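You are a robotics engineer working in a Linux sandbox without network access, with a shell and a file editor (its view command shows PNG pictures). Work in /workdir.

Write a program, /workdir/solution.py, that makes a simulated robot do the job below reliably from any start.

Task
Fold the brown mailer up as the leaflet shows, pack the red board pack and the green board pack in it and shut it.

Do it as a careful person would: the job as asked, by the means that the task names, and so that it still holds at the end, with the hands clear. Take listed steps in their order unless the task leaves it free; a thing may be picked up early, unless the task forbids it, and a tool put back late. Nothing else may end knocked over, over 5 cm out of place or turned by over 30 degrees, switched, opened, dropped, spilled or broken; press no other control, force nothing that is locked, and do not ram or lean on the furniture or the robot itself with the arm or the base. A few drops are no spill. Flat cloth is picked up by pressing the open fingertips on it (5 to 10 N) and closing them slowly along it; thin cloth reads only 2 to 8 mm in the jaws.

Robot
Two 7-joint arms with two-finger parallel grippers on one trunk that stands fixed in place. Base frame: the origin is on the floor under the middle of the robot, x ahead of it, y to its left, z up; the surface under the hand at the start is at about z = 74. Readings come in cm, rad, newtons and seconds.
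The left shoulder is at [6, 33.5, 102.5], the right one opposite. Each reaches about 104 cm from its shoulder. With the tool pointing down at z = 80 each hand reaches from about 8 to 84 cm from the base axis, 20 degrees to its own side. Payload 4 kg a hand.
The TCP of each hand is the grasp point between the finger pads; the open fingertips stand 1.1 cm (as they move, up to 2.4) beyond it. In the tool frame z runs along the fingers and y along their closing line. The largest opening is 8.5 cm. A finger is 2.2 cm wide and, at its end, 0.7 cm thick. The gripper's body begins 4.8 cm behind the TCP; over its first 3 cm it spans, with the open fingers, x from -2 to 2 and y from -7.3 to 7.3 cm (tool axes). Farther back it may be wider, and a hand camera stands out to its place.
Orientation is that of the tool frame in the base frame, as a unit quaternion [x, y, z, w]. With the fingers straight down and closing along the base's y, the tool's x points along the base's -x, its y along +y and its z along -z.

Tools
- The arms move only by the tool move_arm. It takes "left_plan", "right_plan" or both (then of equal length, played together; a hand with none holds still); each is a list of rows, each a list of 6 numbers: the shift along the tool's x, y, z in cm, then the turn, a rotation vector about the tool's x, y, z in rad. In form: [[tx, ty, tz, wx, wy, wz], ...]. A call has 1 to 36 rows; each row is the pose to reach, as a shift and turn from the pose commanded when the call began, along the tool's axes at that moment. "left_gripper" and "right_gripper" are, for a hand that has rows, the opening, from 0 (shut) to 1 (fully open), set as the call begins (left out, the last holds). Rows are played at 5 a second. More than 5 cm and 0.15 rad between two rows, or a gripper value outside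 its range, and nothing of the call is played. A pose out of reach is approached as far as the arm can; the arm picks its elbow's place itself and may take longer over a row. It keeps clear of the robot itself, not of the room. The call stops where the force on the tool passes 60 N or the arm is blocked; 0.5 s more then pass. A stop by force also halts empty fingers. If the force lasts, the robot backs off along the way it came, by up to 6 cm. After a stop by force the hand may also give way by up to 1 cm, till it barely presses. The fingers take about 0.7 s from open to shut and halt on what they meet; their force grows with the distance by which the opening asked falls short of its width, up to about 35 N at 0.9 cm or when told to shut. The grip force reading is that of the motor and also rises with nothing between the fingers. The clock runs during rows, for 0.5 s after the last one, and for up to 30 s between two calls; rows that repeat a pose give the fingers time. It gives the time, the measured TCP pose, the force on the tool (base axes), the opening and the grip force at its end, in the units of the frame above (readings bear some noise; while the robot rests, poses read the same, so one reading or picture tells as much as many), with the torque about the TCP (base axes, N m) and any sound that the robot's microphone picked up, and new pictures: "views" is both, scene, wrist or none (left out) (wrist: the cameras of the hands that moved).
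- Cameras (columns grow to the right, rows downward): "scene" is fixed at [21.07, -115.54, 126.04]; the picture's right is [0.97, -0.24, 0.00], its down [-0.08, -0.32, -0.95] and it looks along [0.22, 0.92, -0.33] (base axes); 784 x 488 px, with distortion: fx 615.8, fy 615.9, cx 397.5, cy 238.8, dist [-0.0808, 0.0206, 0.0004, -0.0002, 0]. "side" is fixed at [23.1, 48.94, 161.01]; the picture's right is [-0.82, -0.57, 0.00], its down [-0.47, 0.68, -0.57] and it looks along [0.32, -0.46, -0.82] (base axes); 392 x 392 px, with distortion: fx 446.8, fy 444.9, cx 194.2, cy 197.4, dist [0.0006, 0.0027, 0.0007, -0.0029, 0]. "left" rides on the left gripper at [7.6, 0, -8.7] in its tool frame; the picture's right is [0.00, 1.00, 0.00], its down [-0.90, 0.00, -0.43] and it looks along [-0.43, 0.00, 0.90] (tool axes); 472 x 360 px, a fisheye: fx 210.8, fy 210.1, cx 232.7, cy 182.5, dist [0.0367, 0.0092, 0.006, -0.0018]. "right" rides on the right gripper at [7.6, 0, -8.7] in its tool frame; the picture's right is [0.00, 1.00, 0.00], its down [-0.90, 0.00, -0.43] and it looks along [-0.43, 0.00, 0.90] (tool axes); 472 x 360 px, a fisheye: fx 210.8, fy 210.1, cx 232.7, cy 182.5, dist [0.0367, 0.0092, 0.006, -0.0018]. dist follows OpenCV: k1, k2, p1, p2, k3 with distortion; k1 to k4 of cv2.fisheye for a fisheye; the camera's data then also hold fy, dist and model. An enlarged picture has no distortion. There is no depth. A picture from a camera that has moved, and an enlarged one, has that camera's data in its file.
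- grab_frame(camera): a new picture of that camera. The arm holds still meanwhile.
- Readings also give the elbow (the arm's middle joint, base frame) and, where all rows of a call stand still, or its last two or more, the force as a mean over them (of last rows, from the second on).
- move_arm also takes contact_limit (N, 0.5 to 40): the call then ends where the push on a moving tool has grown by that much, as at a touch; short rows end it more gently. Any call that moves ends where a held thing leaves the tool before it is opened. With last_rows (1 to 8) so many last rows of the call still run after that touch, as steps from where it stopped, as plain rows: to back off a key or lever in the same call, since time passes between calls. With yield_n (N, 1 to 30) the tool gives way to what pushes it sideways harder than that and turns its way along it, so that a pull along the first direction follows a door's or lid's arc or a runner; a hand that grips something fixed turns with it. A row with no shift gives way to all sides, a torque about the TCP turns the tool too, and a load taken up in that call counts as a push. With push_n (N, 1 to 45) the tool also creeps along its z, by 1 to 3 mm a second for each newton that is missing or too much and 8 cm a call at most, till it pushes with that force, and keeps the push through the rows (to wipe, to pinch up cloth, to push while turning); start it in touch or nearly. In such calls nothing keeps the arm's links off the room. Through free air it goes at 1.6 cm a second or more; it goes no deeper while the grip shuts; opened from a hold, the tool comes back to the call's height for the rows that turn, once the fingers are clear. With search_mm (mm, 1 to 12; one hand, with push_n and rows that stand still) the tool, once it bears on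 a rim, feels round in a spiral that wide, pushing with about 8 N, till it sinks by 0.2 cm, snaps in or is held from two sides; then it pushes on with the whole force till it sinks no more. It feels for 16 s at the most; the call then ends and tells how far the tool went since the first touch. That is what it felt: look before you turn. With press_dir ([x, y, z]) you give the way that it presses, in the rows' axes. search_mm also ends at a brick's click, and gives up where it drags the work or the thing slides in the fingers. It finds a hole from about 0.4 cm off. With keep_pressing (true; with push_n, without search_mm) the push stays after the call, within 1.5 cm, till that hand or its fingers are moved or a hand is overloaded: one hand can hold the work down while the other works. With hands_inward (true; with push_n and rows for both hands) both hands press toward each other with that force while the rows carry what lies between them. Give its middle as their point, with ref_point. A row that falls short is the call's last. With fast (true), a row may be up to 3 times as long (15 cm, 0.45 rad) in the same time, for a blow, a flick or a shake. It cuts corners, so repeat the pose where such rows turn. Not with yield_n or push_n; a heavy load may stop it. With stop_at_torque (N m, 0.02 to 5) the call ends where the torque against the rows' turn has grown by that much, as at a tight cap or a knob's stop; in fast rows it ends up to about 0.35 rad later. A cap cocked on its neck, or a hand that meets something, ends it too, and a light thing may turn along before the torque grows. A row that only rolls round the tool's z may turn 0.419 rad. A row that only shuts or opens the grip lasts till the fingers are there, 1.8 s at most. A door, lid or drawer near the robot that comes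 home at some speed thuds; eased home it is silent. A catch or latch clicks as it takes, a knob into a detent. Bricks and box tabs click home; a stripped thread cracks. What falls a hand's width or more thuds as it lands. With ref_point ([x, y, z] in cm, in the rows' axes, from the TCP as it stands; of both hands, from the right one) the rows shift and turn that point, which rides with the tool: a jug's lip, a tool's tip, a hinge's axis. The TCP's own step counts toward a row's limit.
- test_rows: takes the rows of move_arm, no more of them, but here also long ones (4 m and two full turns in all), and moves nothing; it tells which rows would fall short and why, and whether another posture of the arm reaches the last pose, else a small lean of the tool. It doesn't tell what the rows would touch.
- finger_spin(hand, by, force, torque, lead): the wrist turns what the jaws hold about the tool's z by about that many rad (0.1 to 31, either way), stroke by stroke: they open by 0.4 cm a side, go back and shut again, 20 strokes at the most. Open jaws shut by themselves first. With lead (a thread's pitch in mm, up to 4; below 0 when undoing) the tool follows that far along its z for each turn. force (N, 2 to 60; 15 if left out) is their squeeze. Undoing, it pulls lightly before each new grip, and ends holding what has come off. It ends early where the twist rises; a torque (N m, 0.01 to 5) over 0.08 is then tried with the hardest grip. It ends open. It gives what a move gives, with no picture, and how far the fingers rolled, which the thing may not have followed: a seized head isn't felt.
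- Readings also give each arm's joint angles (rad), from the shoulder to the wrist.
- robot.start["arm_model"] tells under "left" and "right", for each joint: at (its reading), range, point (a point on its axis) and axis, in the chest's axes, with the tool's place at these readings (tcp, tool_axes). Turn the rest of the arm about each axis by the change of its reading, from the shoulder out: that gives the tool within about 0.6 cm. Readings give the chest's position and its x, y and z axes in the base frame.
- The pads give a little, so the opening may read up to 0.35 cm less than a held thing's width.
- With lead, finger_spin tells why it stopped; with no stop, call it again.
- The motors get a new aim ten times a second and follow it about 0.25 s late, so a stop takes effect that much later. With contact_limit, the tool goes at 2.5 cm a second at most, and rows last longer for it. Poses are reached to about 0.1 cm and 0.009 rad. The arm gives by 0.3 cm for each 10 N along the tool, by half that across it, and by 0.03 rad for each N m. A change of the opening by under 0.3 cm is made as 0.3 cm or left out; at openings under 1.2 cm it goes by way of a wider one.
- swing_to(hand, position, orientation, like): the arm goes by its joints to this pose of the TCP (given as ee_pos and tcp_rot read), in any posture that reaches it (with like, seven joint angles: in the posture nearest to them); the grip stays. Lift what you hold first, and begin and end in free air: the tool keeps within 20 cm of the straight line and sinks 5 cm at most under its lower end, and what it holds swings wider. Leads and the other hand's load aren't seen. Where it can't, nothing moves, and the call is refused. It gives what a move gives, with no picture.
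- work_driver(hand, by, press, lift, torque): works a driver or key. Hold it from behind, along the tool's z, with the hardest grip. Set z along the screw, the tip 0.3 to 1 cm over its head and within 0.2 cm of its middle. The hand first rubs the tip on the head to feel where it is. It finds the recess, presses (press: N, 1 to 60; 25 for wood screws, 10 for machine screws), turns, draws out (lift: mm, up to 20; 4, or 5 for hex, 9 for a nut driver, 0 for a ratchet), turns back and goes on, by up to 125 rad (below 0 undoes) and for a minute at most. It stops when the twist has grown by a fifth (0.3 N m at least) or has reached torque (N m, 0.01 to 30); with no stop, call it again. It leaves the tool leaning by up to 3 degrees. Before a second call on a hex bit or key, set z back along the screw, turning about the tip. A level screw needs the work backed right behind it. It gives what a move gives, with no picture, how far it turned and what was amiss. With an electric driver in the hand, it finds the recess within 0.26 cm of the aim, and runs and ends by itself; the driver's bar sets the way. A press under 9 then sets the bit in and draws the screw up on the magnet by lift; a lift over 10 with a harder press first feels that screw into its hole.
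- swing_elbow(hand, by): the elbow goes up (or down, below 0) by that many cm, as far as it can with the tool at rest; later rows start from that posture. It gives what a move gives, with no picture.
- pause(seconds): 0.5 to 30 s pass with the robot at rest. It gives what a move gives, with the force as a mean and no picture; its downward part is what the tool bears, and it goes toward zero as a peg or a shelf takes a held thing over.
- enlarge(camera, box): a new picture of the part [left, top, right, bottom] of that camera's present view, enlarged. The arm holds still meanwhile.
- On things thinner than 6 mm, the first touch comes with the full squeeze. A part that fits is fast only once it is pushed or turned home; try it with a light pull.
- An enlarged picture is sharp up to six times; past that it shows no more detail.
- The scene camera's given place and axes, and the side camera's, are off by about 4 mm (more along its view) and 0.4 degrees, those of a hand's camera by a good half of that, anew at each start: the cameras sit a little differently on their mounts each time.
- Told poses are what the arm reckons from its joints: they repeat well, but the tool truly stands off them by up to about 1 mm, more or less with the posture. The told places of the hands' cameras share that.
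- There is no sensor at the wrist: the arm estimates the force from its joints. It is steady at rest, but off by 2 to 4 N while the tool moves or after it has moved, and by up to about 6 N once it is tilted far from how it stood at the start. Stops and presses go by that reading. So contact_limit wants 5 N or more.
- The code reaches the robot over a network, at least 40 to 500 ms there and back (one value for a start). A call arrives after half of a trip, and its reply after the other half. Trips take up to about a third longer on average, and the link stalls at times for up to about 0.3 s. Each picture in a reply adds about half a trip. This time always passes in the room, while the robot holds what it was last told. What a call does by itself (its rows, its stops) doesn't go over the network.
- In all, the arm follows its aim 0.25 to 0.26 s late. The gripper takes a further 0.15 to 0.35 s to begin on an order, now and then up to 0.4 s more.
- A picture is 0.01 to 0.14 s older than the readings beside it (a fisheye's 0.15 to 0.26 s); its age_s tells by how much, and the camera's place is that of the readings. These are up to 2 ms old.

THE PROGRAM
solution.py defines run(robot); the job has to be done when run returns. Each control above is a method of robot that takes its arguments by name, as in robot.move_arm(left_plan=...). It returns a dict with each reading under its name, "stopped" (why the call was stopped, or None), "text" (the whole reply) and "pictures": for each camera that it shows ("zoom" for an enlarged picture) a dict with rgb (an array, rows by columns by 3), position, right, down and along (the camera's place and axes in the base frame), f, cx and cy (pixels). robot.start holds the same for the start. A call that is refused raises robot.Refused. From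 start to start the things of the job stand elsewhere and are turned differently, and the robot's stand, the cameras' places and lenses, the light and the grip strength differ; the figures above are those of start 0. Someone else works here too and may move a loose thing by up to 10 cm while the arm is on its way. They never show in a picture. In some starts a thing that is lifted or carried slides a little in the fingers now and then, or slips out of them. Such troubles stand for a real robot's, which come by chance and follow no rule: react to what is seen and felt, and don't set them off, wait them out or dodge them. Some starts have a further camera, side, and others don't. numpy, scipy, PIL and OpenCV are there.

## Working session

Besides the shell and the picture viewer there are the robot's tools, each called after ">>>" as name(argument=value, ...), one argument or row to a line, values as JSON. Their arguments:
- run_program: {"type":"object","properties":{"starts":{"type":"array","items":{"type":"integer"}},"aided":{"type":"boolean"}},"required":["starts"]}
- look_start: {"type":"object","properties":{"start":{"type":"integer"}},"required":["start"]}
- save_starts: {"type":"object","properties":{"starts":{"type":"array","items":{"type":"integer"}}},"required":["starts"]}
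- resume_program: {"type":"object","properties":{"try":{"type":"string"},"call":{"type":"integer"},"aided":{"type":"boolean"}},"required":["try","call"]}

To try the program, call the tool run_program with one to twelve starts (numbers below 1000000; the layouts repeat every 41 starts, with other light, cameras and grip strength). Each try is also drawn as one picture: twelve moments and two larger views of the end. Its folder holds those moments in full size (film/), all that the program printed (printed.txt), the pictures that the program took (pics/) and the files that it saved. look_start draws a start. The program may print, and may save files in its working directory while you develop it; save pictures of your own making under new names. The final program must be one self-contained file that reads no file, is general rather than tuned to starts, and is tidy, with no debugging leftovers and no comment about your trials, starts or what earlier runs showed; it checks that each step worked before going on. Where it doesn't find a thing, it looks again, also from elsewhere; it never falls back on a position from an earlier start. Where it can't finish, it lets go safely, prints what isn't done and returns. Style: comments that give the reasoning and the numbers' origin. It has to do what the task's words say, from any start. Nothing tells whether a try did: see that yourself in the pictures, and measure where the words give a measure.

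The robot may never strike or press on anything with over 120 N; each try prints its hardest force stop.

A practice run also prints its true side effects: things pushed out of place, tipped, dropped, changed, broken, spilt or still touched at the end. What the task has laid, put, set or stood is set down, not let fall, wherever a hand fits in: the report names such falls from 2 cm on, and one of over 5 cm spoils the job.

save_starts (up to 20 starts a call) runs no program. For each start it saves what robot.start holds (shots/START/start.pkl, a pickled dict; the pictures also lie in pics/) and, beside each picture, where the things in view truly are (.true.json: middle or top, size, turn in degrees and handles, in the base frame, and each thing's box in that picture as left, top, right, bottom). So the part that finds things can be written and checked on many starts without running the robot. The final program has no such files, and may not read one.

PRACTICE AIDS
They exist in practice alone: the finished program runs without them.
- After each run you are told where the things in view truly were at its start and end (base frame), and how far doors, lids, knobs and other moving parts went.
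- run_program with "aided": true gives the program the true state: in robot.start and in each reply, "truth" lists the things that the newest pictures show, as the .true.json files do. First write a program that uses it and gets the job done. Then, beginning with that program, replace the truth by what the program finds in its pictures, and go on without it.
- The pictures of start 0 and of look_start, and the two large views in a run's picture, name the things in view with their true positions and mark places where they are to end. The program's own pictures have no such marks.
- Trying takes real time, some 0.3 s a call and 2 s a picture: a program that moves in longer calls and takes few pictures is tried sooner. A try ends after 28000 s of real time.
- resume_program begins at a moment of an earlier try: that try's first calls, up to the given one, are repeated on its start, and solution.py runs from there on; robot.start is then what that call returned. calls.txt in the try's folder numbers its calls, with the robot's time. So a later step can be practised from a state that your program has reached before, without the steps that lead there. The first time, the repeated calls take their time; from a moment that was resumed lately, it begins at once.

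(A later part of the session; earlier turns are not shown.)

```bash
cd /workdir; cat src/see.py
```

```text
TABLE = 74.0
FLOOR = Frame([0, 0, TABLE], 0)
CARD = 0.16
PACKS = ('red', 'green')
PACK = np.array([5.0, 6.8, 2.1])
HUES = {'mat': [(0, 0)], 'grey': [(0.27, -0.29)], 'card': [(0.44, -0.54), (0.62, -0.75)],
        'red': [(1.15, -0.2), (0.65, -0.23)], 'green': [(-0.22, -0.48), (0, -0.4)]}
CELL = 0.5
GRID = np.dstack(np.meshgrid(np.arange(10, 115, CELL), np.arange(-70, 70, CELL), indexing='ij'))


def outline(corners, spacing=0.5):
    """Evenly spaced points round a polygon."""
    corners = np.array(corners, float)
    return np.vstack([np.linspace(a, b, int(np.linalg.norm(b - a) / spacing) + 1, endpoint=False)
                      for a, b in zip(corners, np.roll(corners, -1, axis=0))])


def cut_panels():
    """Each panel of the blank: the panel it hangs on, a point of its crease, the crease's axis, its outline."""
    panels = {}

    def add(name, parent, crease, corners):
        crease = np.array([*crease, 0])
        panels[name] = parent, crease, unit(np.cross(crease, UP)), outline([(u, v, 0) for u, v in corners])

    for name, parent, v, half in (
            ('base', None, 1, [(8.84, -5.6), (8.84, 5.65)]),
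            ('front', 'base', -5.6, [(8.6, -5.6), (8.6, -10.23), (1.05, -10.23), (0.7, -9.35)]),
            ('back', 'base', 5.65, [(8.6, 5.65), (8.6, 10.3)]),
            ('lid', 'back', 10.3, [(8, 10.3), (8, 21.32)]),
            ('tuck', 'lid', 21.32, [(7.6, 21.32), (7.6, 23.45), (7.33, 24.45), (6.6, 25.18), (5.6, 25.45)])):
        add(name, parent, (0, v), half + [(-a, b) for a, b in half[::-1]])
    ear = [(8.6, 5.85), (13.4, 5.9), (13.75, 6.3), (13.75, 8.55), (11.2, 9.95), (8.6, 10.1)]
    for s in (1, -1):
        for name, parent, u, corners in (
                ('back ear', 'back', 8.6, ear),
                ('front ear', 'front', 8.6, [(a, -b) for a, b in ear]),
                ('outer', 'base', 8.84, [(8.84, -5.65), (13.53, -5.65), (13.53, 5.65), (8.84, 5.65)]),
                ('top', ('outer', s), 13.53, [(13.53, -5.65), (14.01, -5.35), (14.01, 5.35), (13.53, 5.65)]),
                ('inner', ('top', s), 14.01, [(14.01, -5.35), (18.6, -5.05), (18.6, 5.05), (14.01, 5.35)]),
                ('wing', 'lid', 8, [(8, 10.6), (9.4, 11.2), (10.7, 12.3), (11.6, 13.8), (11.9, 15.2), (11.9, 19.45),
                                    (8, 20.85)])):
            add((name, s), parent, (u * s, 0), [(a * s, b) for a, b in corners])
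    return panels


PANELS = cut_panels()
EARS = list(itertools.product(('back ear', 'front ear'), (1, -1)))


def mailer_shape(folds):
    """The panels' outlines in the mailer's own frame, with the creases at these angles (0 if left out)."""
    placed, loops = {None: (np.eye(3), CARD / 2 * UP)}, []
    for name, (parent, crease, axis, points) in PANELS.items():
        axes, origin = placed[parent]
        bent = axes @ turn(axis, folds.get(name, 0))
        placed[name] = bent, origin + (axes - bent) @ crease
        loops.append(placed[name][1] + points @ bent.T)
    return loops


def block_shape(size):
    """The outlines of the top and the four sides of a block that stands on its frame's origin."""
    foot = np.array([(-1, -1, 0), (1, -1, 0), (1, 1, 0), (-1, 1, 0)]) * size / 2
    top = foot + size[2] * UP
    return [outline(top, 0.3)] + [outline([foot[i - 1], foot[i], top[i], top[i - 1]], 0.3) for i in range(4)]


class View:
    """A picture with each pixel sorted by its hue."""

    def __init__(self, name, cam):
        self.name, self.cam = name, cam
        self.rgb = cv2.GaussianBlur(cam['rgb'].astype(np.float32), (0, 0), 0.7) + 4
        hue = np.log(self.rgb[..., [0, 2]] / self.rgb[..., 1:2])
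        light = self.rgb.max(axis=2)
        blue = np.where(light > 60, hue[..., 1] - hue[..., 0], -9)
        self.mat = np.median(np.dstack([hue, light])[blue > np.percentile(blue, 97) - 0.22], axis=0)
        off = np.stack([np.linalg.norm(hue[:, :, None] - self.mat[:2] - shades, axis=3).min(axis=2)
                        for shades in HUES.values()])
        self.kind = np.where(light > 0.22 * self.mat[2], off.argmin(axis=0), -1)
        self.kind[(self.kind == 1) & (light < 0.6 * self.mat[2])] = -1
        self.kind[self.rgb.min(axis=2) > 205] = 1
        self.signs = {}

    def sign(self, colour):
        """+1 where that colour is, below 0 where another is, 0 where it is too dark to tell (the hands)."""
        if colour not in self.signs:
            values = np.array([-1, -0.5, -1, 0, 0, 0], np.float32)
            values[list(HUES).index(colour)] = 1
            sign = values[self.kind]
            if colour in ('red', 'green'):
                rim = (sign > 0) & (cv2.blur((sign > 0).astype(np.float32), (5, 5)) > 0.18)
                count, group = cv2.connectedComponents(cv2.dilate(rim.astype(np.uint8), np.ones((15, 15))))
                for k in range(1, count):
                    cv2.fillConvexPoly(sign, cv2.convexHull(np.argwhere((rim & (group == k)).T)), 1)
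            self.signs[colour] = sign
        return self.signs[colour]

    def at(self, colour, points):
        px, ok = project(self.cam, points)
        px = np.where(ok[..., None], px, 0).round().astype(int)
        return np.where(ok, self.sign(colour)[px[..., 1], px[..., 0]], 0)

    def cover(self, loops, cam=None):
        """The pixels that these outlines (base frame) would fill."""
        mask = np.zeros(self.kind.shape, np.uint8)
        for loop in loops:
            cv2.fillPoly(mask, [np.clip(project(cam or self.cam, loop)[0] * 16, -1e5, 1e5).astype(np.int32)], 1, shift=4)
        return mask

    def edges(self, colour, loops, cam, reach):
        """Where the picture shows the edge of that colour near the silhouette of the outlines:
        which of their points, their outward normals, how many pixels off, and whether an edge was there."""
        px, ok = project(cam, np.vstack(loops))
        parts = np.split(px, np.cumsum([len(loop) for loop in loops])[:-1])
        along = np.vstack([np.roll(p, -1, axis=0) - np.roll(p, 1, axis=0) for p in parts])
        normal = along[:, ::-1] * [1, -1] / (np.linalg.norm(along, axis=1, keepdims=True) + 1e-9)

        def sample(image, steps):
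            at = (px[:, None] + normal[:, None] * np.array(steps)[:, None]).astype(np.float32)
            return cv2.remap(image, at[..., 0], at[..., 1], cv2.INTER_LINEAR)

        filled = sample(self.cover(loops, cam), [-4, -1.7, 1.7, 4]).astype(int)
        way = filled[:, :2].sum(axis=1) - filled[:, 2:].sum(axis=1)
        lit = sample(abs(self.sign(colour)), [-3, 3]).min(axis=1) > 0.25
        which = np.flatnonzero(ok & lit & (abs(way) == 2))
        if not len(which):
            return which, normal[which], np.zeros(0), np.zeros(0, bool)
        px, normal = px[which], normal[which] * np.sign(way[which])[:, None]
        steps = np.arange(-reach - 3, reach + 4)
        sign, rgb = sample(self.sign(colour), steps), sample(self.rgb, steps)
        contrast = sign[:, :-6] + sign[:, 1:-5] + sign[:, 2:-4] - sign[:, 4:-2] - sign[:, 5:-1] - sign[:, 6:]
        best = (contrast - 0.08 * abs(steps[3:-3])).argmax(axis=1)
        row = np.arange(len(px))
        near = rgb[row[:, None], best[:, None] + np.arange(7)]
        span = near[:, :1] - near[:, 6:]
        share = np.clip(((near - near[:, 6:]) * span).sum(axis=2) / ((span**2).sum(axis=2) + 1), 0, 1)
        return which, normal, steps[best] + share.sum(axis=1) - 0.5, contrast[row, best] > 3.6


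def search(views, colour, loops, yaws, within):
    """The frame on the table in which these outlines are best covered by that colour in all the views."""
    inner = np.vstack([loop.mean(axis=0) + t * (loop - loop.mean(axis=0)) for loop in loops
                       for t in np.linspace(0.05, 0.98, 16)])
    level = 2 * np.round(inner[:, 2] / 2)
    maps = {}
    for z in np.unique(level):
        points = np.dstack([GRID, np.full(GRID.shape[:2], TABLE + z)])
        signs = np.array([v.at(colour, points) for v in views])
        bare = np.any([v.at('mat', points) > 0 for v in views], axis=0)
        mean = signs.sum(axis=0) / np.maximum((signs != 0).sum(axis=0), 1.5)
        maps[z] = (mean + 0.4 * (signs > 0).any(axis=0) - bare).astype(np.float32)
    half = int(np.linalg.norm(inner[:, :2], axis=1).max() / CELL) + 2
    best = -np.inf, None
    for yaw in yaws:
        cells = np.round(inner[:, :2] @ turn(UP, yaw)[:2, :2].T / CELL).astype(int) + half
        score, count = 0, 0
        for z in maps:
            stencil = np.zeros((2 * half + 1,) * 2, np.float32)
            stencil[tuple(cells[level == z].T)] = 1
            score, count = score + cv2.filter2D(maps[z], -1, stencil), count + stencil.sum()
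        score = np.where(within, cv2.GaussianBlur(score / count, (0, 0), 1), -9)
        if score.max() > best[0]:
            best = score.max(), Frame([*GRID.reshape(-1, 2)[score.argmax()], TABLE], yaw)
    return best[1]


def fit(views, colour, outlines, start, leeway, camera=lambda p, view: view.cam, reaches=(10, 8, 6, 4, 3, 3)):
    """Adjusts the numbers p till outlines(p) lie on the edges in the views. Returns them and the share of the
    silhouette that then has an edge on it."""
    start, leeway = np.array(start, float), np.array(leeway, float)
    p, swell = start.copy(), 0.0
    for reach in reaches:
        loops = outlines(p)
        tried = [p] + list(p + 0.01 * np.diag(leeway))
        moved = [np.vstack(outlines(q)) for q in tried]
        slopes, misses, seen = [], [], []
        for view in views:
            which, normal, miss, found = view.edges(colour, loops, camera(p, view), reach)
            out = np.array([(project(camera(q, view), m[which])[0] * normal).sum(axis=1) for q, m in zip(tried, moved)])
            slopes.append(np.column_stack([(out[1:] - out[0]).T / 0.01, np.full(len(which), 0.3)]))
            misses.append(miss - swell)
            seen.append(found)
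        slopes, misses, seen = np.vstack(slopes), np.hstack(misses), np.hstack(seen)
        step = np.zeros(len(p) + 1)
        for _ in range(4):
            weight = 0.3 * seen / (1 + ((misses - slopes @ step) / (0.05 * reach**2 + 0.2))**2)
            step = np.linalg.solve((slopes.T * weight) @ slopes + np.eye(len(step)),
                                   slopes.T @ (weight * misses) - np.append((p - start) / leeway, swell / 0.3))
        p, swell = p + step[:-1] * leeway, swell + 0.3 * step[-1]
    return p, (seen & (abs(misses - slopes @ step) < 2)).sum() / max(len(seen), 30)


def placed(loops, p):
    """Outlines set on the table at x, y and yaw, the first three of p."""
    frame = Frame([p[0], p[1], TABLE], p[2])
    return [frame.at(loop) for loop in loops]


def footprint(loops):
    """The cells of GRID under these outlines."""
    mask = np.zeros(GRID.shape[:2], np.uint8)
    for loop in loops:
        cv2.fillPoly(mask, [np.round((loop[:, :2] - GRID[0, 0]) / CELL).astype(np.int32)[:, ::-1]], 1)
    return mask


def remounted(cam, error):
    """The camera shifted (cm) and turned (degrees) along its own axes."""
    axes = np.column_stack([cam['right'], cam['down'], cam['along']])
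    right, down, along = (axes @ Rot.from_rotvec(np.radians(error[3:])).as_matrix()).T
    return dict(cam, position=cam['position'] + axes @ error[:3], right=right, down=down, along=along)


def match_mailer(views, frame, folds):
    """From this guess on, the mailer's frame and crease angles that suit the views, led by how well they do."""
    shape = mailer_shape(folds)
    p = fit(views, 'card', lambda p: placed(shape, p), [*frame.origin[:2], frame.yaw], [2, 2, 6], reaches=(16, 12, 8, 5))[0]
    folds = dict(folds)
    creases = [name for name in PANELS if name != 'base' and name not in EARS]

    def overlap(change):
        name, angle = change
        loops = placed(mailer_shape({**folds, name: angle}), p)
        return sum((view.cover(loops) * view.sign('card')).sum() for view in views) - 1.5 * abs(angle - folds[name])

    for _ in range(5):
        name, angle = max(itertools.product(creases, range(0, 101, 15)), key=overlap)
        if overlap((name, angle)) < overlap((name, folds[name])) + 20:
            break
        folds[name] = angle
    p, quality = fit(views, 'card', lambda p: placed(mailer_shape({**folds, **dict(zip(creases, p[3:]))}), p),
                     [*p, *(folds[name] for name in creases)],
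                     [1, 1, 3] + [1 if abs(folds[name]) < 5 else 4 for name in creases], reaches=(8, 6, 4, 3, 3))
    folds.update(zip(creases, p[3:]))
    for ear in EARS:
        if folds[PANELS[ear][0]] > 60 and folds['outer', ear[1]] < 60:
            folds[ear] = ear_angle(next(view for view in views if SIDE[view.name] != ear[1]), p, folds, ear)
    return quality, Frame([p[0], p[1], TABLE], p[2]), folds


def ear_angle(view, p, folds, ear):
    """An ear stands in front of other card, so it shows only by its shade: it is darker than what lies flat."""
    def cover(names, angle):
        loops = dict(zip(PANELS, placed(mailer_shape({**folds, ear: angle}), p)))
        return (view.cover([loops[name] for name in names]) > 0) & (view.sign('card') > 0)

    light = view.rgb[..., 0] / np.percentile(view.rgb[cover(PANELS, 0), 0], 90)
    shade = np.clip(0.68 - light, -0.15, 0.15) * ~cover(('front', 'back', 'lid', ('wing', ear[1])), 0)
    return max(range(-12, 101, 4), key=lambda angle: shade[cover([ear], angle)].sum())


class Bench:
    """What the pictures have shown of the table and the things on it."""

    def __init__(self, robot):
        self.robot = robot
        self.mounts = {hand: np.zeros(6) for hand in HANDS}
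        self.box, self.folds, self.packs = None, dict.fromkeys(PANELS, 0.0), {}
        self.free = self.heights = self.edge = self.foot = None

    def view(self, hand):
        return View(hand, remounted(self.robot.grab_frame(camera=hand)['pictures'][hand], self.mounts[hand]))

    def calibrate(self, views):
        flat = mailer_shape({})
        rough = search(views, 'card', flat, range(0, 360, 4), True)

        def camera(p, view):
            return remounted(view.cam, p[3:].reshape(2, 6)[HANDS.index(view.name)])

        p, quality = fit(views, 'card', lambda p: placed(flat, p), [*rough.origin[:2], rough.yaw] + [0] * 12,
                         [2, 2, 10] + [0.25] * 12, camera)
        self.robot.log('calibrate', p.round(2).tolist(), quality)
        if quality < 0.75:
            return False
        self.box = Frame([p[0], p[1], TABLE], p[2])
        self.mounts = {hand: self.mounts[hand] + error for hand, error in zip(HANDS, p[3:].reshape(2, 6))}
        return True

    def map_table(self, views):
        points = np.dstack([GRID, np.full(GRID.shape[:2], TABLE)])
        blank = footprint([self.box.at(loop) for loop in mailer_shape({})])
        bare = np.sum([view.at('mat', points) > 0 for view in views], axis=0)
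        mat = cv2.morphologyEx((bare > 0).astype(np.uint8), cv2.MORPH_OPEN, np.ones((5, 5)))
        parts = cv2.connectedComponents(cv2.morphologyEx(mat | blank, cv2.MORPH_CLOSE, np.ones((5, 5))))[1]
        table = (parts == np.median(parts[blank > 0])).astype(np.uint8)
        self.free = cv2.morphologyEx(table, cv2.MORPH_CLOSE, np.ones((21, 21)), borderValue=0) > 0
        x = GRID[:, :1, 0]
        self.edge = np.percentile(np.where(table & mat, x, 99).min(axis=0)[table.any(axis=0)], 40)
        far = np.where(~self.free & (x > self.edge + 15), x, 999).min(axis=0)
        spanned = ndimage.binary_erosion(far > self.edge + 25, iterations=4)
        self.foot = np.percentile(far[spanned], 5)
        off = ndimage.distance_transform_edt(~self.free) * CELL
        self.heights = np.where(spanned, np.clip(1.4 * (x - far), 0, 27), np.clip(1.4 * (off - 2), 0, 10) * (x > self.edge))

    def obstacles(self, taken=None):
        """The tops of what stands round the mat, of the raised card and of the other packs."""
        tops = np.dstack([GRID, TABLE + self.heights])[::3, ::3].reshape(-1, 3)
        tops = np.vstack([tops, self.box.at(np.vstack(mailer_shape(self.folds)))]
                         + [pack.at(block_shape(PACK)[0]) for colour, pack in self.packs.items() if colour != taken])
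        return tops[tops[:, 2] > TABLE + 0.8]

    def find_box(self, views, hoped):
        guesses = [{**self.folds, **hoped}, self.folds][:1 + bool(hoped)]
        found = [match_mailer(views, self.box, folds) for folds in guesses]
        if max(match[0] for match in found) < 0.75:
            found += [match_mailer(views, search(views, 'card', mailer_shape(folds), range(0, 360, 5), self.free), folds)
                      for folds in guesses]
        quality, box, folds = max(found, key=lambda match: match[0] + 0.03 * (match is found[0]))
        self.quality = quality
        if quality > 0.65:
            self.box = box
            self.folds.update(folds)
        return quality > 0.65

    def box_has_moved(self, view):
        shape, was = mailer_shape(self.folds), [*self.box.origin[:2], self.box.yaw]
        p, quality = fit([view], 'card', lambda p: placed(shape, p), was, [1, 1, 3], reaches=(12, 8, 5, 4))
        self.robot.log('confirm', (p - was).round(2).tolist(), round(quality, 2))
        return quality < 0.35 or np.linalg.norm((p - was) * [1, 1, 0.25]) > 1.6

    def find_pack(self, views, colour, unless_within=0.0):
        block = block_shape(PACK)
        rough = search(views, colour, block, range(0, 180, 15), ndimage.binary_dilation(self.free, iterations=6))
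        p, quality = max((fit(views, colour, lambda p: placed(block, p), [*rough.origin[:2], rough.yaw + off], [2, 2, 15])
                          for off in (0, 45, 90, 135)), key=lambda found: found[1])
        quality *= max((view.at(colour, placed(block_shape(PACK * [0.8, 0.8, 1]), p)[0]) != 0).mean() for view in views) > 0.8
        self.robot.log('pack', colour, p.round(2).tolist(), round(quality, 2))
        was = self.packs.get(colour, FLOOR)
        if quality > 0.55 and np.linalg.norm(p[:2] - was.origin[:2]) >= unless_within:
            self.packs[colour] = Frame([p[0], p[1], TABLE], wrap(2 * p[2], 2 * was.yaw) / 2)
        return quality > 0.55
```

```bash
cd /workdir; sed -n 1,400p src/job.py
```

```text
PIVOT = np.array([0, 5.5, 0])
REACH = 71.5
TRIES = 5
SLACK = 13
PACK_LEAN = 15
PACKING_GRASPS = ((90, PACK_LEAN), (-90, PACK_LEAN))
HAND_BALLS = np.array([[0, 0.4, 1, 1.2], [0, -0.4, 1, 1.2], [0, 3, -5, 3], [0, -3, -5, 3], [0, 0, -10, 4.8],
                       [0, 0, -16, 4.8], [0, 0, -23, 5], [0, 0, -31, 6.5], [7.6, 0, -8.7, 2.6], [6, 0, -17, 4.5],
                       [-4.8, 0, -10, 2.8]])


LOOKOUTS = [{hand: FLOOR.pose([x, 22 * s, 28], [0, 0], spin * s) for hand, s in SIDE.items()}
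            for x, spin in ((48, 90), (56, -20), (42, -160))]
POSTURE = np.array([10, 18, 0, 90, 0, 72, -40])


Turn = namedtuple('Turn', 'merit side hand spin grip_spin slant approach path')


class Trouble(Exception):
    pass


def arm_shape(hand, pose, opening=0):
    """Balls (x, y, z, radius) round the hand and forearm."""
    p, axes = pose
    balls = HAND_BALLS.copy()
    balls[:4, 1] += opening * np.array([0.5, -0.5, 0.15, -0.15])
    wrist = p - 31 * axes[:, 2]
    span = np.linalg.norm(wrist - shoulder(hand))
    along = (wrist - shoulder(hand)) / span
    a = min((42.1**2 - 31.4**2 + span**2) / (2 * span), 42.1)
    elbow = shoulder(hand) + a * along + np.sqrt(42.1**2 - a * a) * unit(UP - along * along[2])
    forearm = [np.append(wrist + t * (elbow - wrist), 5.5 + t) for t in (0.25, 0.5, 0.75, 1)]
    return np.vstack([np.column_stack([p + balls[:, :3] @ axes.T, balls[:, 3]]), forearm])


def shoulder(hand):
    return np.array([6, 33.5 * SIDE[hand], 102.5])


def ease(hand, pose):
    """How far the pose lies within the arm's range, in cm; 10 degrees of the last joint count as one."""
    arm = pose[0] - 31 * pose[1][:, 2] - shoulder(hand)
    spin = lean_and_spin(pose[1], hand)[2]
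    return min(REACH - np.linalg.norm(arm), np.linalg.norm(arm) - 24.5, (170 - max(abs(spin - bearing(arm)), abs(spin - MID_SPIN[hand]))) / 10)


def clearance(a, b):
    return (cdist(a[:, :3], b[:, :3]) - a[:, 3:] - b[:, 3]).min()


def room(balls, tops):
    """How far the balls stay from things that reach from the table up to these points."""
    level = cdist(balls[:, :2], tops[:, :2])
    return (np.hypot(level, np.maximum(balls[:, 2:3] - tops[:, 2], 0)) - balls[:, 3:]).min()


def swept(hand, *poses):
    """Balls round all that the arm passes on its way through the poses."""
    return np.vstack([arm_shape(hand, between(hand, a, b, t)) for a, b in zip(poses, poses[1:])
                      for t in np.linspace(0, 1, int(np.linalg.norm(b[0] - a[0]) / 4) + 4)])


def raised(pose, by):
    return pose[0] + by * UP, pose[1]


def backed(pose, by):
    return pose[0] - by * pose[1][:, 2], pose[1]


class Job:
    def __init__(self, robot):
        self.robot = robot
        self.arms = Arms(robot)
        self.bench = Bench(robot)
        self.holder = self.doubted = None
        self.tries = Counter()

    @property
    def box(self):
        return self.bench.box

    def view_from(self, poses):
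        self.travel(poses, 22, grip=dict.fromkeys(HANDS, FULL_OPEN))
        return [self.bench.view(hand) for hand in HANDS]

    def settle(self, leeway):
        arms = self.arms
        for hand in sorted(HANDS, key=lambda h: SIDE[h] * arms.pose[h][0][1]):
            if abs(arms.joints(hand) - POSTURE)[:6].max() > leeway:
                arms.move({hand: [raised(arms.pose[hand], max(0, TABLE + 32 - arms.pose[hand][0][2]))]})
                if not arms.swing(hand, POSTURE):
                    for joints in np.linspace(arms.joints(hand), POSTURE, 7)[1:]:
                        arms.swing(hand, joints)

    def survey(self):
        self.settle(0)
        views = [view for poses in LOOKOUTS for view in self.view_from(poses)]
        if not self.bench.calibrate(views):
            raise Trouble('the flat mailer is not found')
        self.bench.map_table(views)
        for colour in PACKS:
            if not self.bench.find_pack(views, colour):
                raise Trouble(f'the {colour} pack is not found')
        self.travel({h: self.rest(h) for h in HANDS}, 20)

    def look(self, hoped, wanted):
        bench = self.bench
        x, y = min(self.box.origin[0] + 5, 60), self.box.origin[1] / 2
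        self.arms.move({h: [raised(now, max(0, TABLE + 11 - now[0][2])),
                            FLOOR.pose([np.clip(now[0][0], 32, 60), y + 23 * SIDE[h], 22], [0, 0], 30 * SIDE[h])]
                        for h, now in self.arms.pose.items()})
        self.settle(50)
        views = self.view_from({h: FLOOR.pose([x, y + 8.6 * s, 23], 15 * heading(55 * s), 55 * s) for h, s in SIDE.items()})
        missing = [] if bench.find_box(views, hoped) else ['mailer']
        missing += [c for c in PACKS if not bench.find_pack(views, c, 0 if c == wanted else 2) and c == wanted]
        for poses in LOOKOUTS:
            if missing:
                views += self.view_from(poses)
                missing = [thing for thing in missing
                           if not (bench.find_pack(views, thing) if thing in PACKS else bench.find_box(views, hoped))]
        self.robot.check(bench)
        self.travel({h: self.rest(h) for h in HANDS}, 20)
        if missing:
            raise Trouble('not found again: ' + ', '.join(missing))

    def confirm(self, hand):
        self.holder = hand
        doubted, self.doubted = self.doubted, None
        if doubted and np.linalg.norm(doubted.origin - self.box.origin) < 1:
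            return
        if self.bench.box_has_moved(self.bench.view(hand)):
            self.doubted = self.box
            raise Trouble('the mailer is not where it was')

    def go(self, hand, *poses, grip=None, **options):
        self.go_both({hand: poses}, grip=None if grip is None else {hand: grip}, **options)

    def go_both(self, paths, **options):
        why = self.arms.move(paths, **options)
        if why:
            raise Trouble(why)

    def travel(self, goals, over, grip=None):
        """Free-air moves: up to the height `over`, across, and down to the goals."""
        paths = {}
        for hand, goal in goals.items():
            now = self.arms.pose[hand]
            paths[hand] = [raised(p, max(0, TABLE + over + 2.4 - p[0][2])) for p in (now, goal)] + [goal]
        self.go_both(paths, grip=grip, hold=1)
        self.arms.sync(goals)

    def rest(self, hand, out=26):
        return FLOOR.pose([50, out * SIDE[hand], 20], [0, 0], 30 * SIDE[hand])

    def hold_pose(self, frame, place, lean, spin):
        """Shut fingers with their lowest corner on the card at `place`."""
        axes = attitude(lean, spin)
        low = [-1.1 * np.sign(axes[2, 0]), -0.35 * np.sign(axes[2, 1]), 2.4]
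        return frame.pose([place[0], place[1], CARD], lean, spin, low)

    def press(self, hand, pose, force=20):
        self.go(hand, raised(pose, 0.3), raised(pose, -0.3), step=0.7)
        for _ in range(3):
            missing = force - self.arms.force(hand)[2]
            if abs(missing) < 4:
                return self.confirm(hand)
            self.go(hand, raised(self.arms.pose[hand], -missing / 18), step=0.5)
        raise Trouble('no hold on the card')

    def flick(self, hand, crease, width, spin, aside=0, stay=False):
        """crease: frame on the crease with x toward the free edge."""
        corner = [-1.1 * cos(spin), 0, 2.4]

        def tip(x, z):
            return crease.pose([x, 0, z], [-1, aside], spin, corner)

        def push():
            return (self.arms.force(hand) - idle) @ crease.axes[:, 0]

        for attempt in range(4):
            self.go(hand, tip(width + 0.8, 0.6))
            idle = self.arms.force(hand)
            self.go(hand, tip(width + 0.8, -0.25), step=0.5)
            p, axes = self.arms.measured(hand)
            floor = max(crease.local(p + axes @ corner)[2], -0.15)
            r = width - 0.5
            self.go(hand, tip(width + 0.3, floor - 0.12), tip(r, floor - 0.12), step=0.5)
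            for _ in range(3):
                if push() > 8:
                    break
                r -= min(0.3, (10.5 - push()) / 22)
                self.go(hand, tip(r, floor - 0.12))
            arc = [tip(r * cos(a), floor - 0.08 + (r - a / 300) * sin(a)) for a in (3, 7, 12, 18, 25, 32, 40, 48, 56)]
            self.go(hand, *arc[:5])
            held = push() > 3.5
            self.go(hand, *arc[5:])
            if held and stay:
                return
            self.go(hand, tip(width - 0.8, 3.6), tip(width + 0.8, 2.5))
            if held:
                return
        raise Trouble('a flap does not come off the table')

    def grip_flap(self, hand, crease, spin, slant=0):
        gap = 4.0
        lower = [-1.1 * np.sign(slant), gap / 2 * sin(spin), tip_length(gap)]

        def scoop(x, z, lean):
            return crease.pose([x, 0, z], [lean, 0], spin, lower, slant)

        self.go(hand, scoop(7.4, 4, 30), grip=gap)
        self.go(hand, scoop(6, 1.5, 34), scoop(5.2, 0.25, 34), step=1.5)
        self.go(hand, scoop(3.9, 0.25, 34), scoop(3, 0.3, 30), step=0.8)
        self.go(hand, scoop(2.6, 0.3, 24), grip=1.2, hold=2)

    def workplace(self):
        """The least and the most that the base's middle may lie ahead."""
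        near = max(46, self.bench.edge + 8.6)
        return near, max(near + 1.6, min(55.3, self.bench.edge + 23.7, self.bench.foot - 17))

    def at_workplace(self):
        x, y, _ = self.box.origin
        near, far = self.workplace()
        slack = self.bench.folds['front'] > 60
        return near - 0.3 * slack < x < far + 0.5 * slack and abs(y) < 2.5 + slack and abs(wrap(self.box.yaw - 90)) < 4 + 3 * slack

    def turning_path(self):
        """The blank's frames on its way to the workplace."""
        box = self.box
        swing = wrap(90 - box.yaw)
        yaws = box.yaw + np.linspace(0, swing, int(abs(swing) / 7) + 2)
        near, far = self.workplace()
        ahead = np.clip(50, near + 0.9, far - 0.9) - PIVOT[1]
        spots = [[max(ahead, self.bench.edge + 4 + 11 * abs(cos(yaw))), 0, TABLE] for yaw in yaws]
        first = box.at(PIVOT)
        drawn = [min(first[0], spots[0][0]), first[1], TABLE]
        slide = [*np.linspace(first, drawn, 4, endpoint=False), *np.linspace(drawn, spots[0], 6, endpoint=False)]
        return [Frame(*stop).sub(-PIVOT, 0) for stop in [(spot, box.yaw) for spot in slide] + list(zip(spots, yaws))]

    def flap_crease(self, side):
        """A frame on the crease of that side's last flap, where a finger beside the flap misses the table's edge."""
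        return max((self.box.sub([14.01 * side, v, 0], 90 - 90 * side) for v in (0, 3, -3)),
                   key=lambda crease: min(abs(crease.at([5, 0, 0])[0] - self.bench.edge), 1.2))

    def turning_grips(self, frames):
        box, tops = self.box, self.bench.obstacles()
        for side, hand, spin, grip_spin, slant in itertools.product((1, -1), HANDS, (0, 180), (90, -90), (0, 22, -22)):
            crease = self.flap_crease(side)
            work, scoop = crease.pose([5, 0, 0], [0, 0], spin), crease.pose([7, 0, 2], [34, 0], grip_spin, slant=slant)
            p, axes = crease.pose([0.75, 0, 2.3], [22, 0], grip_spin, slant=slant)
            carried = [(frame.at(box.local(p)), frame.axes @ box.axes.T @ axes) for frame in frames]
            path = list(itertools.takewhile(lambda pose: ease(hand, pose) > 0, carried))
            margin = min(ease(hand, work), ease(hand, scoop), room(arm_shape(hand, scoop)[4:], tops), 3)
            if path and margin > -1 and abs(lean_and_spin(work[1], hand) - lean_and_spin(scoop[1], hand))[2] < 120:
                merit = 25 * self.flap_is_up(side) + len(path) + 8 * (len(path) == len(frames)) + 4 * margin - abs(slant) / 2
                yield Turn(merit, side, hand, spin, grip_spin, slant, [raised(work, 4), work, scoop], path)

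    def turning_holds(self, plan):
        """Poses in which the other hand holds the blank in line with the flap, the roomiest first."""
        hand, holder = plan.hand, OTHER[plan.hand]
        crease, tops = self.flap_crease(plan.side), self.bench.obstacles()
        coming = swept(hand, self.rest(hand, 40), *plan.approach, plan.path[0])
        holds = []
        for x, toward, lean, off in itertools.product((4.3, 10, 18), range(90, 271, 30), (25, 35), range(-70, 71, 35)):
            hold = self.hold_pose(crease, [-x, 0], lean * heading(toward), toward + off)
            if ease(holder, hold) > 0:
                shape = arm_shape(holder, hold)[4:]
                margin = min(ease(holder, hold), room(shape, tops), clearance(shape, coming), 3)
                holds.append((margin - lean / 100 - x / 100 - abs(off) / 500, hold))
        for margin, hold in sorted(holds, key=lambda option: -option[0]):
            going = swept(holder, hold, backed(hold, 10), self.rest(holder, 46))
            if margin > 0 and clearance(going, arm_shape(hand, plan.path[0])) > 0.5:
                self.robot.log('HOLD', round(margin, 1), crease.local(hold[0]).round(1), lean_and_spin(hold[1], holder).round())
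                yield hold

    def plan_turn(self, frames):
        for plan in sorted(self.turning_grips(frames), key=lambda plan: -plan.merit):
            hand, approach, path = plan.hand, plan.approach, plan.path
            stops = [*range(0, len(path) - 1, 3), len(path) - 1]
            reached = self.arms.reached({hand: approach + [path[k] for k in stops]}) - len(approach)
            self.robot.log('PLAN', round(plan.merit, 1), *plan[1:6], len(path), len(frames), reached, len(stops))
            for hold in itertools.islice(self.turning_holds(plan), 6 * (reached > len(stops) / 2)):
                if self.arms.reached({hand: approach, OTHER[hand]: [raised(hold, 4), hold]}) == len(approach):
                    return plan._replace(path=path[:stops[reached - 1] + 1]), hold
        raise Trouble('the blank is out of reach')

    def turn_blank(self):
        frames = self.turning_path()
        self.travel({h: self.rest(h, 40) for h in HANDS}, 20)
        (_, side, hand, spin, grip_spin, slant, approach, path), hold = self.plan_turn(frames)
        holder, crease = OTHER[hand], self.flap_crease(side)
        self.travel({holder: raised(hold, 1.5)}, 4, grip={holder: 0})
        self.press(holder, hold)
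        self.travel({hand: crease.pose([6.5, 0, 4], [0, 0], spin)}, 4, grip={hand: 0})
        if not self.flap_is_up(side):
            self.flick(hand, crease, 4.54, spin)
        self.grip_flap(hand, crease, grip_spin, slant)
        self.go(hand, path[0], step=0.8)
        self.pinch(hand)
        self.bench.folds['inner', side] = 32
        self.go(holder, raised(hold, 2), backed(hold, 10), self.rest(holder, 46))
        self.go(hand, *path, step=2.5, carrying=True)
        self.bench.box = frames[len(path) - 1]
        self.go(hand, path[-1], grip=3.5, hold=2)
        self.go(hand, backed(path[-1], 3))

    def slide_back(self):
        s = 1 if self.box.origin[1] > 0 else -1
        hand = HAND_AT[s]
        frames = self.turning_path()
        path = [frame.pose([3.5 * s, -5.7, 2.7], [0, 8], 90 - 90 * s) for frame in frames]
        self.travel({hand: raised(path[0], 4)}, 8, grip={hand: 2.6})
        self.confirm(hand)
        self.go(hand, path[0], step=1.5)
        self.pinch(hand)
        self.go(hand, *path, step=2, carrying=True)
        self.let_wall_go(hand, path[-1])
        self.bench.box = frames[-1]

    def flap_is_up(self, s):
        return self.bench.folds['top', s] + self.bench.folds['inner', s] > 16

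    def pinch(self, hand):
        self.go(hand, self.arms.pose[hand], grip=0, hold=3)
        if not 0.08 < self.arms.opening(hand) < 0.45:
            raise Trouble('the card is not between the fingers')

    def front_wall(self):
        box = self.box
        hand = 'left' if box.origin[1] > 0 else 'right'
        holder, s = OTHER[hand], SIDE[hand]
        crease = box.sub([2.6 * s, -5.6, 0], -90)
        hold = self.hold_pose(box, [2 * s, 4.5], [-18 * s, 22], 90 + 90 * s)
        self.travel({holder: raised(hold, 1.5), hand: crease.pose([6.6, 0, 2], [0, 0], 0)}, 8,
                    grip={hand: 0, holder: 0})
        self.press(holder, hold)
        if self.bench.folds['front'] < 20:
            self.flick(hand, crease, 4.63, 0)

        def tip(x, z):
            return crease.pose([x, 0, z], [0, 0], 0, [-1.1, 0, 2.4])

        self.go(hand, tip(5.3, 0.2), tip(4.35, 0.2), *[tip(4.4 * cos(a), 4.4 * sin(a) - 0.8) for a in (20, 30, 40, 50)],
                tip(1.5, 2.9), *[tip(3.5 * cos(a) + 0.08, 3.5 * sin(a) + 0.1) for a in (90, 105, 120, 133, 145, 156)], step=1)
        self.robot.pause(seconds=6)
        self.go(hand, tip(-2.6, 2.4), tip(-1.2, 3.4), tip(1.5, 3.8), tip(2, 7), step=1.5)

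    def back_wall(self):
        box = self.box
        s = -1 if self.flap_is_up(1) else 1
        holder = HAND_AT[s]
        hand = OTHER[holder]
        crease = box.sub([4.3 * s, 5.65, 0], 90)
        hold = self.hold_pose(box, [13 * s, -1.5], [35 * s, 0], 90 - 90 * s)
        spin = 90 * SIDE[hand]
        back = [0, -0.7 * sin(spin), 2.3]

        def tip(x, z, lean, across=0):
            return crease.pose([x, across * s, z], [lean, 0], spin, back)

        def under(a, lean, deep=2):
            r = 20.0 - a / 75
            return tip(r * cos(a) - deep * sin(lean), r * sin(a) - deep * cos(lean), lean, 7.5)

        self.travel({holder: raised(hold, 1.5), hand: tip(20.6, 2, 28, 7.5)}, 8, grip={hand: 0, holder: 0})
        self.press(holder, hold)
        self.go(hand, tip(20.4, -1.3, 28, 7.5), under(0, 28, 1.5), step=1.5)
        self.go(hand, under(5, 29, 1.5), under(10, 30, 1.5), under(20, 31, 1.7), under(30, 34), step=2)
        self.go(hand, under(40, 39), under(50, 45), under(60, 52), under(66, 57), step=2)
        self.go(hand, tip(4.6, 9, 57), tip(1.2, 3.5, 57), step=2)
        self.go(hand, *[tip(3.3 * cos(a) + 0.08, 3.3 * sin(a) + 0.1, lean)
                        for a, lean in ((90, 50), (105, 42), (120, 35), (133, 28), (145, 22), (158, 18))])
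        self.robot.pause(seconds=6)
        self.go(hand, tip(-2.3, 2.4, 28), tip(-1.2, 3.3, 40), tip(1, 3.3, 55), tip(5, 4, 55), step=1.5)
        self.go_both({hand: [tip(11, 8, 35)], holder: [raised(hold, 1), backed(raised(hold, 1), 8)]})

    def hold_base(self, s):
        """The hand of the other side presses the base down, so that side s can be worked on."""
        holder = HAND_AT[-s]
        return holder, self.hold_pose(self.box, [-4.2 * s, -0.8], [-22 * s, -7], 90 + 90 * s)

    def ears(self, s):
        box = self.box
        holder, hold = self.hold_base(s)
        hand = OTHER[holder]

        def tip(end, a, r, h, out, ahead):
            return box.pose([s * (8.6 + r * cos(a)), end * (5.7 - r * sin(a)), h], [s * out, -ahead], -90)

        ends = [end for end, ear in ((1, 'back ear'), (-1, 'front ear')) if self.bench.folds[ear, s] < 90 - SLACK]
        for end in ends:
            angles = [-42, -25, 0, 25, 45, 65, 90, 110, 124, 135]
            sweep = [tip(end, *row) for row in zip(
                angles, np.interp(angles, [-42, -25, 25, 90], [4.7, 4.1, 3.9, 3.3]),
                np.interp(angles, [-25, 45, 140], [1.4, 1.85, 1.2]),
```

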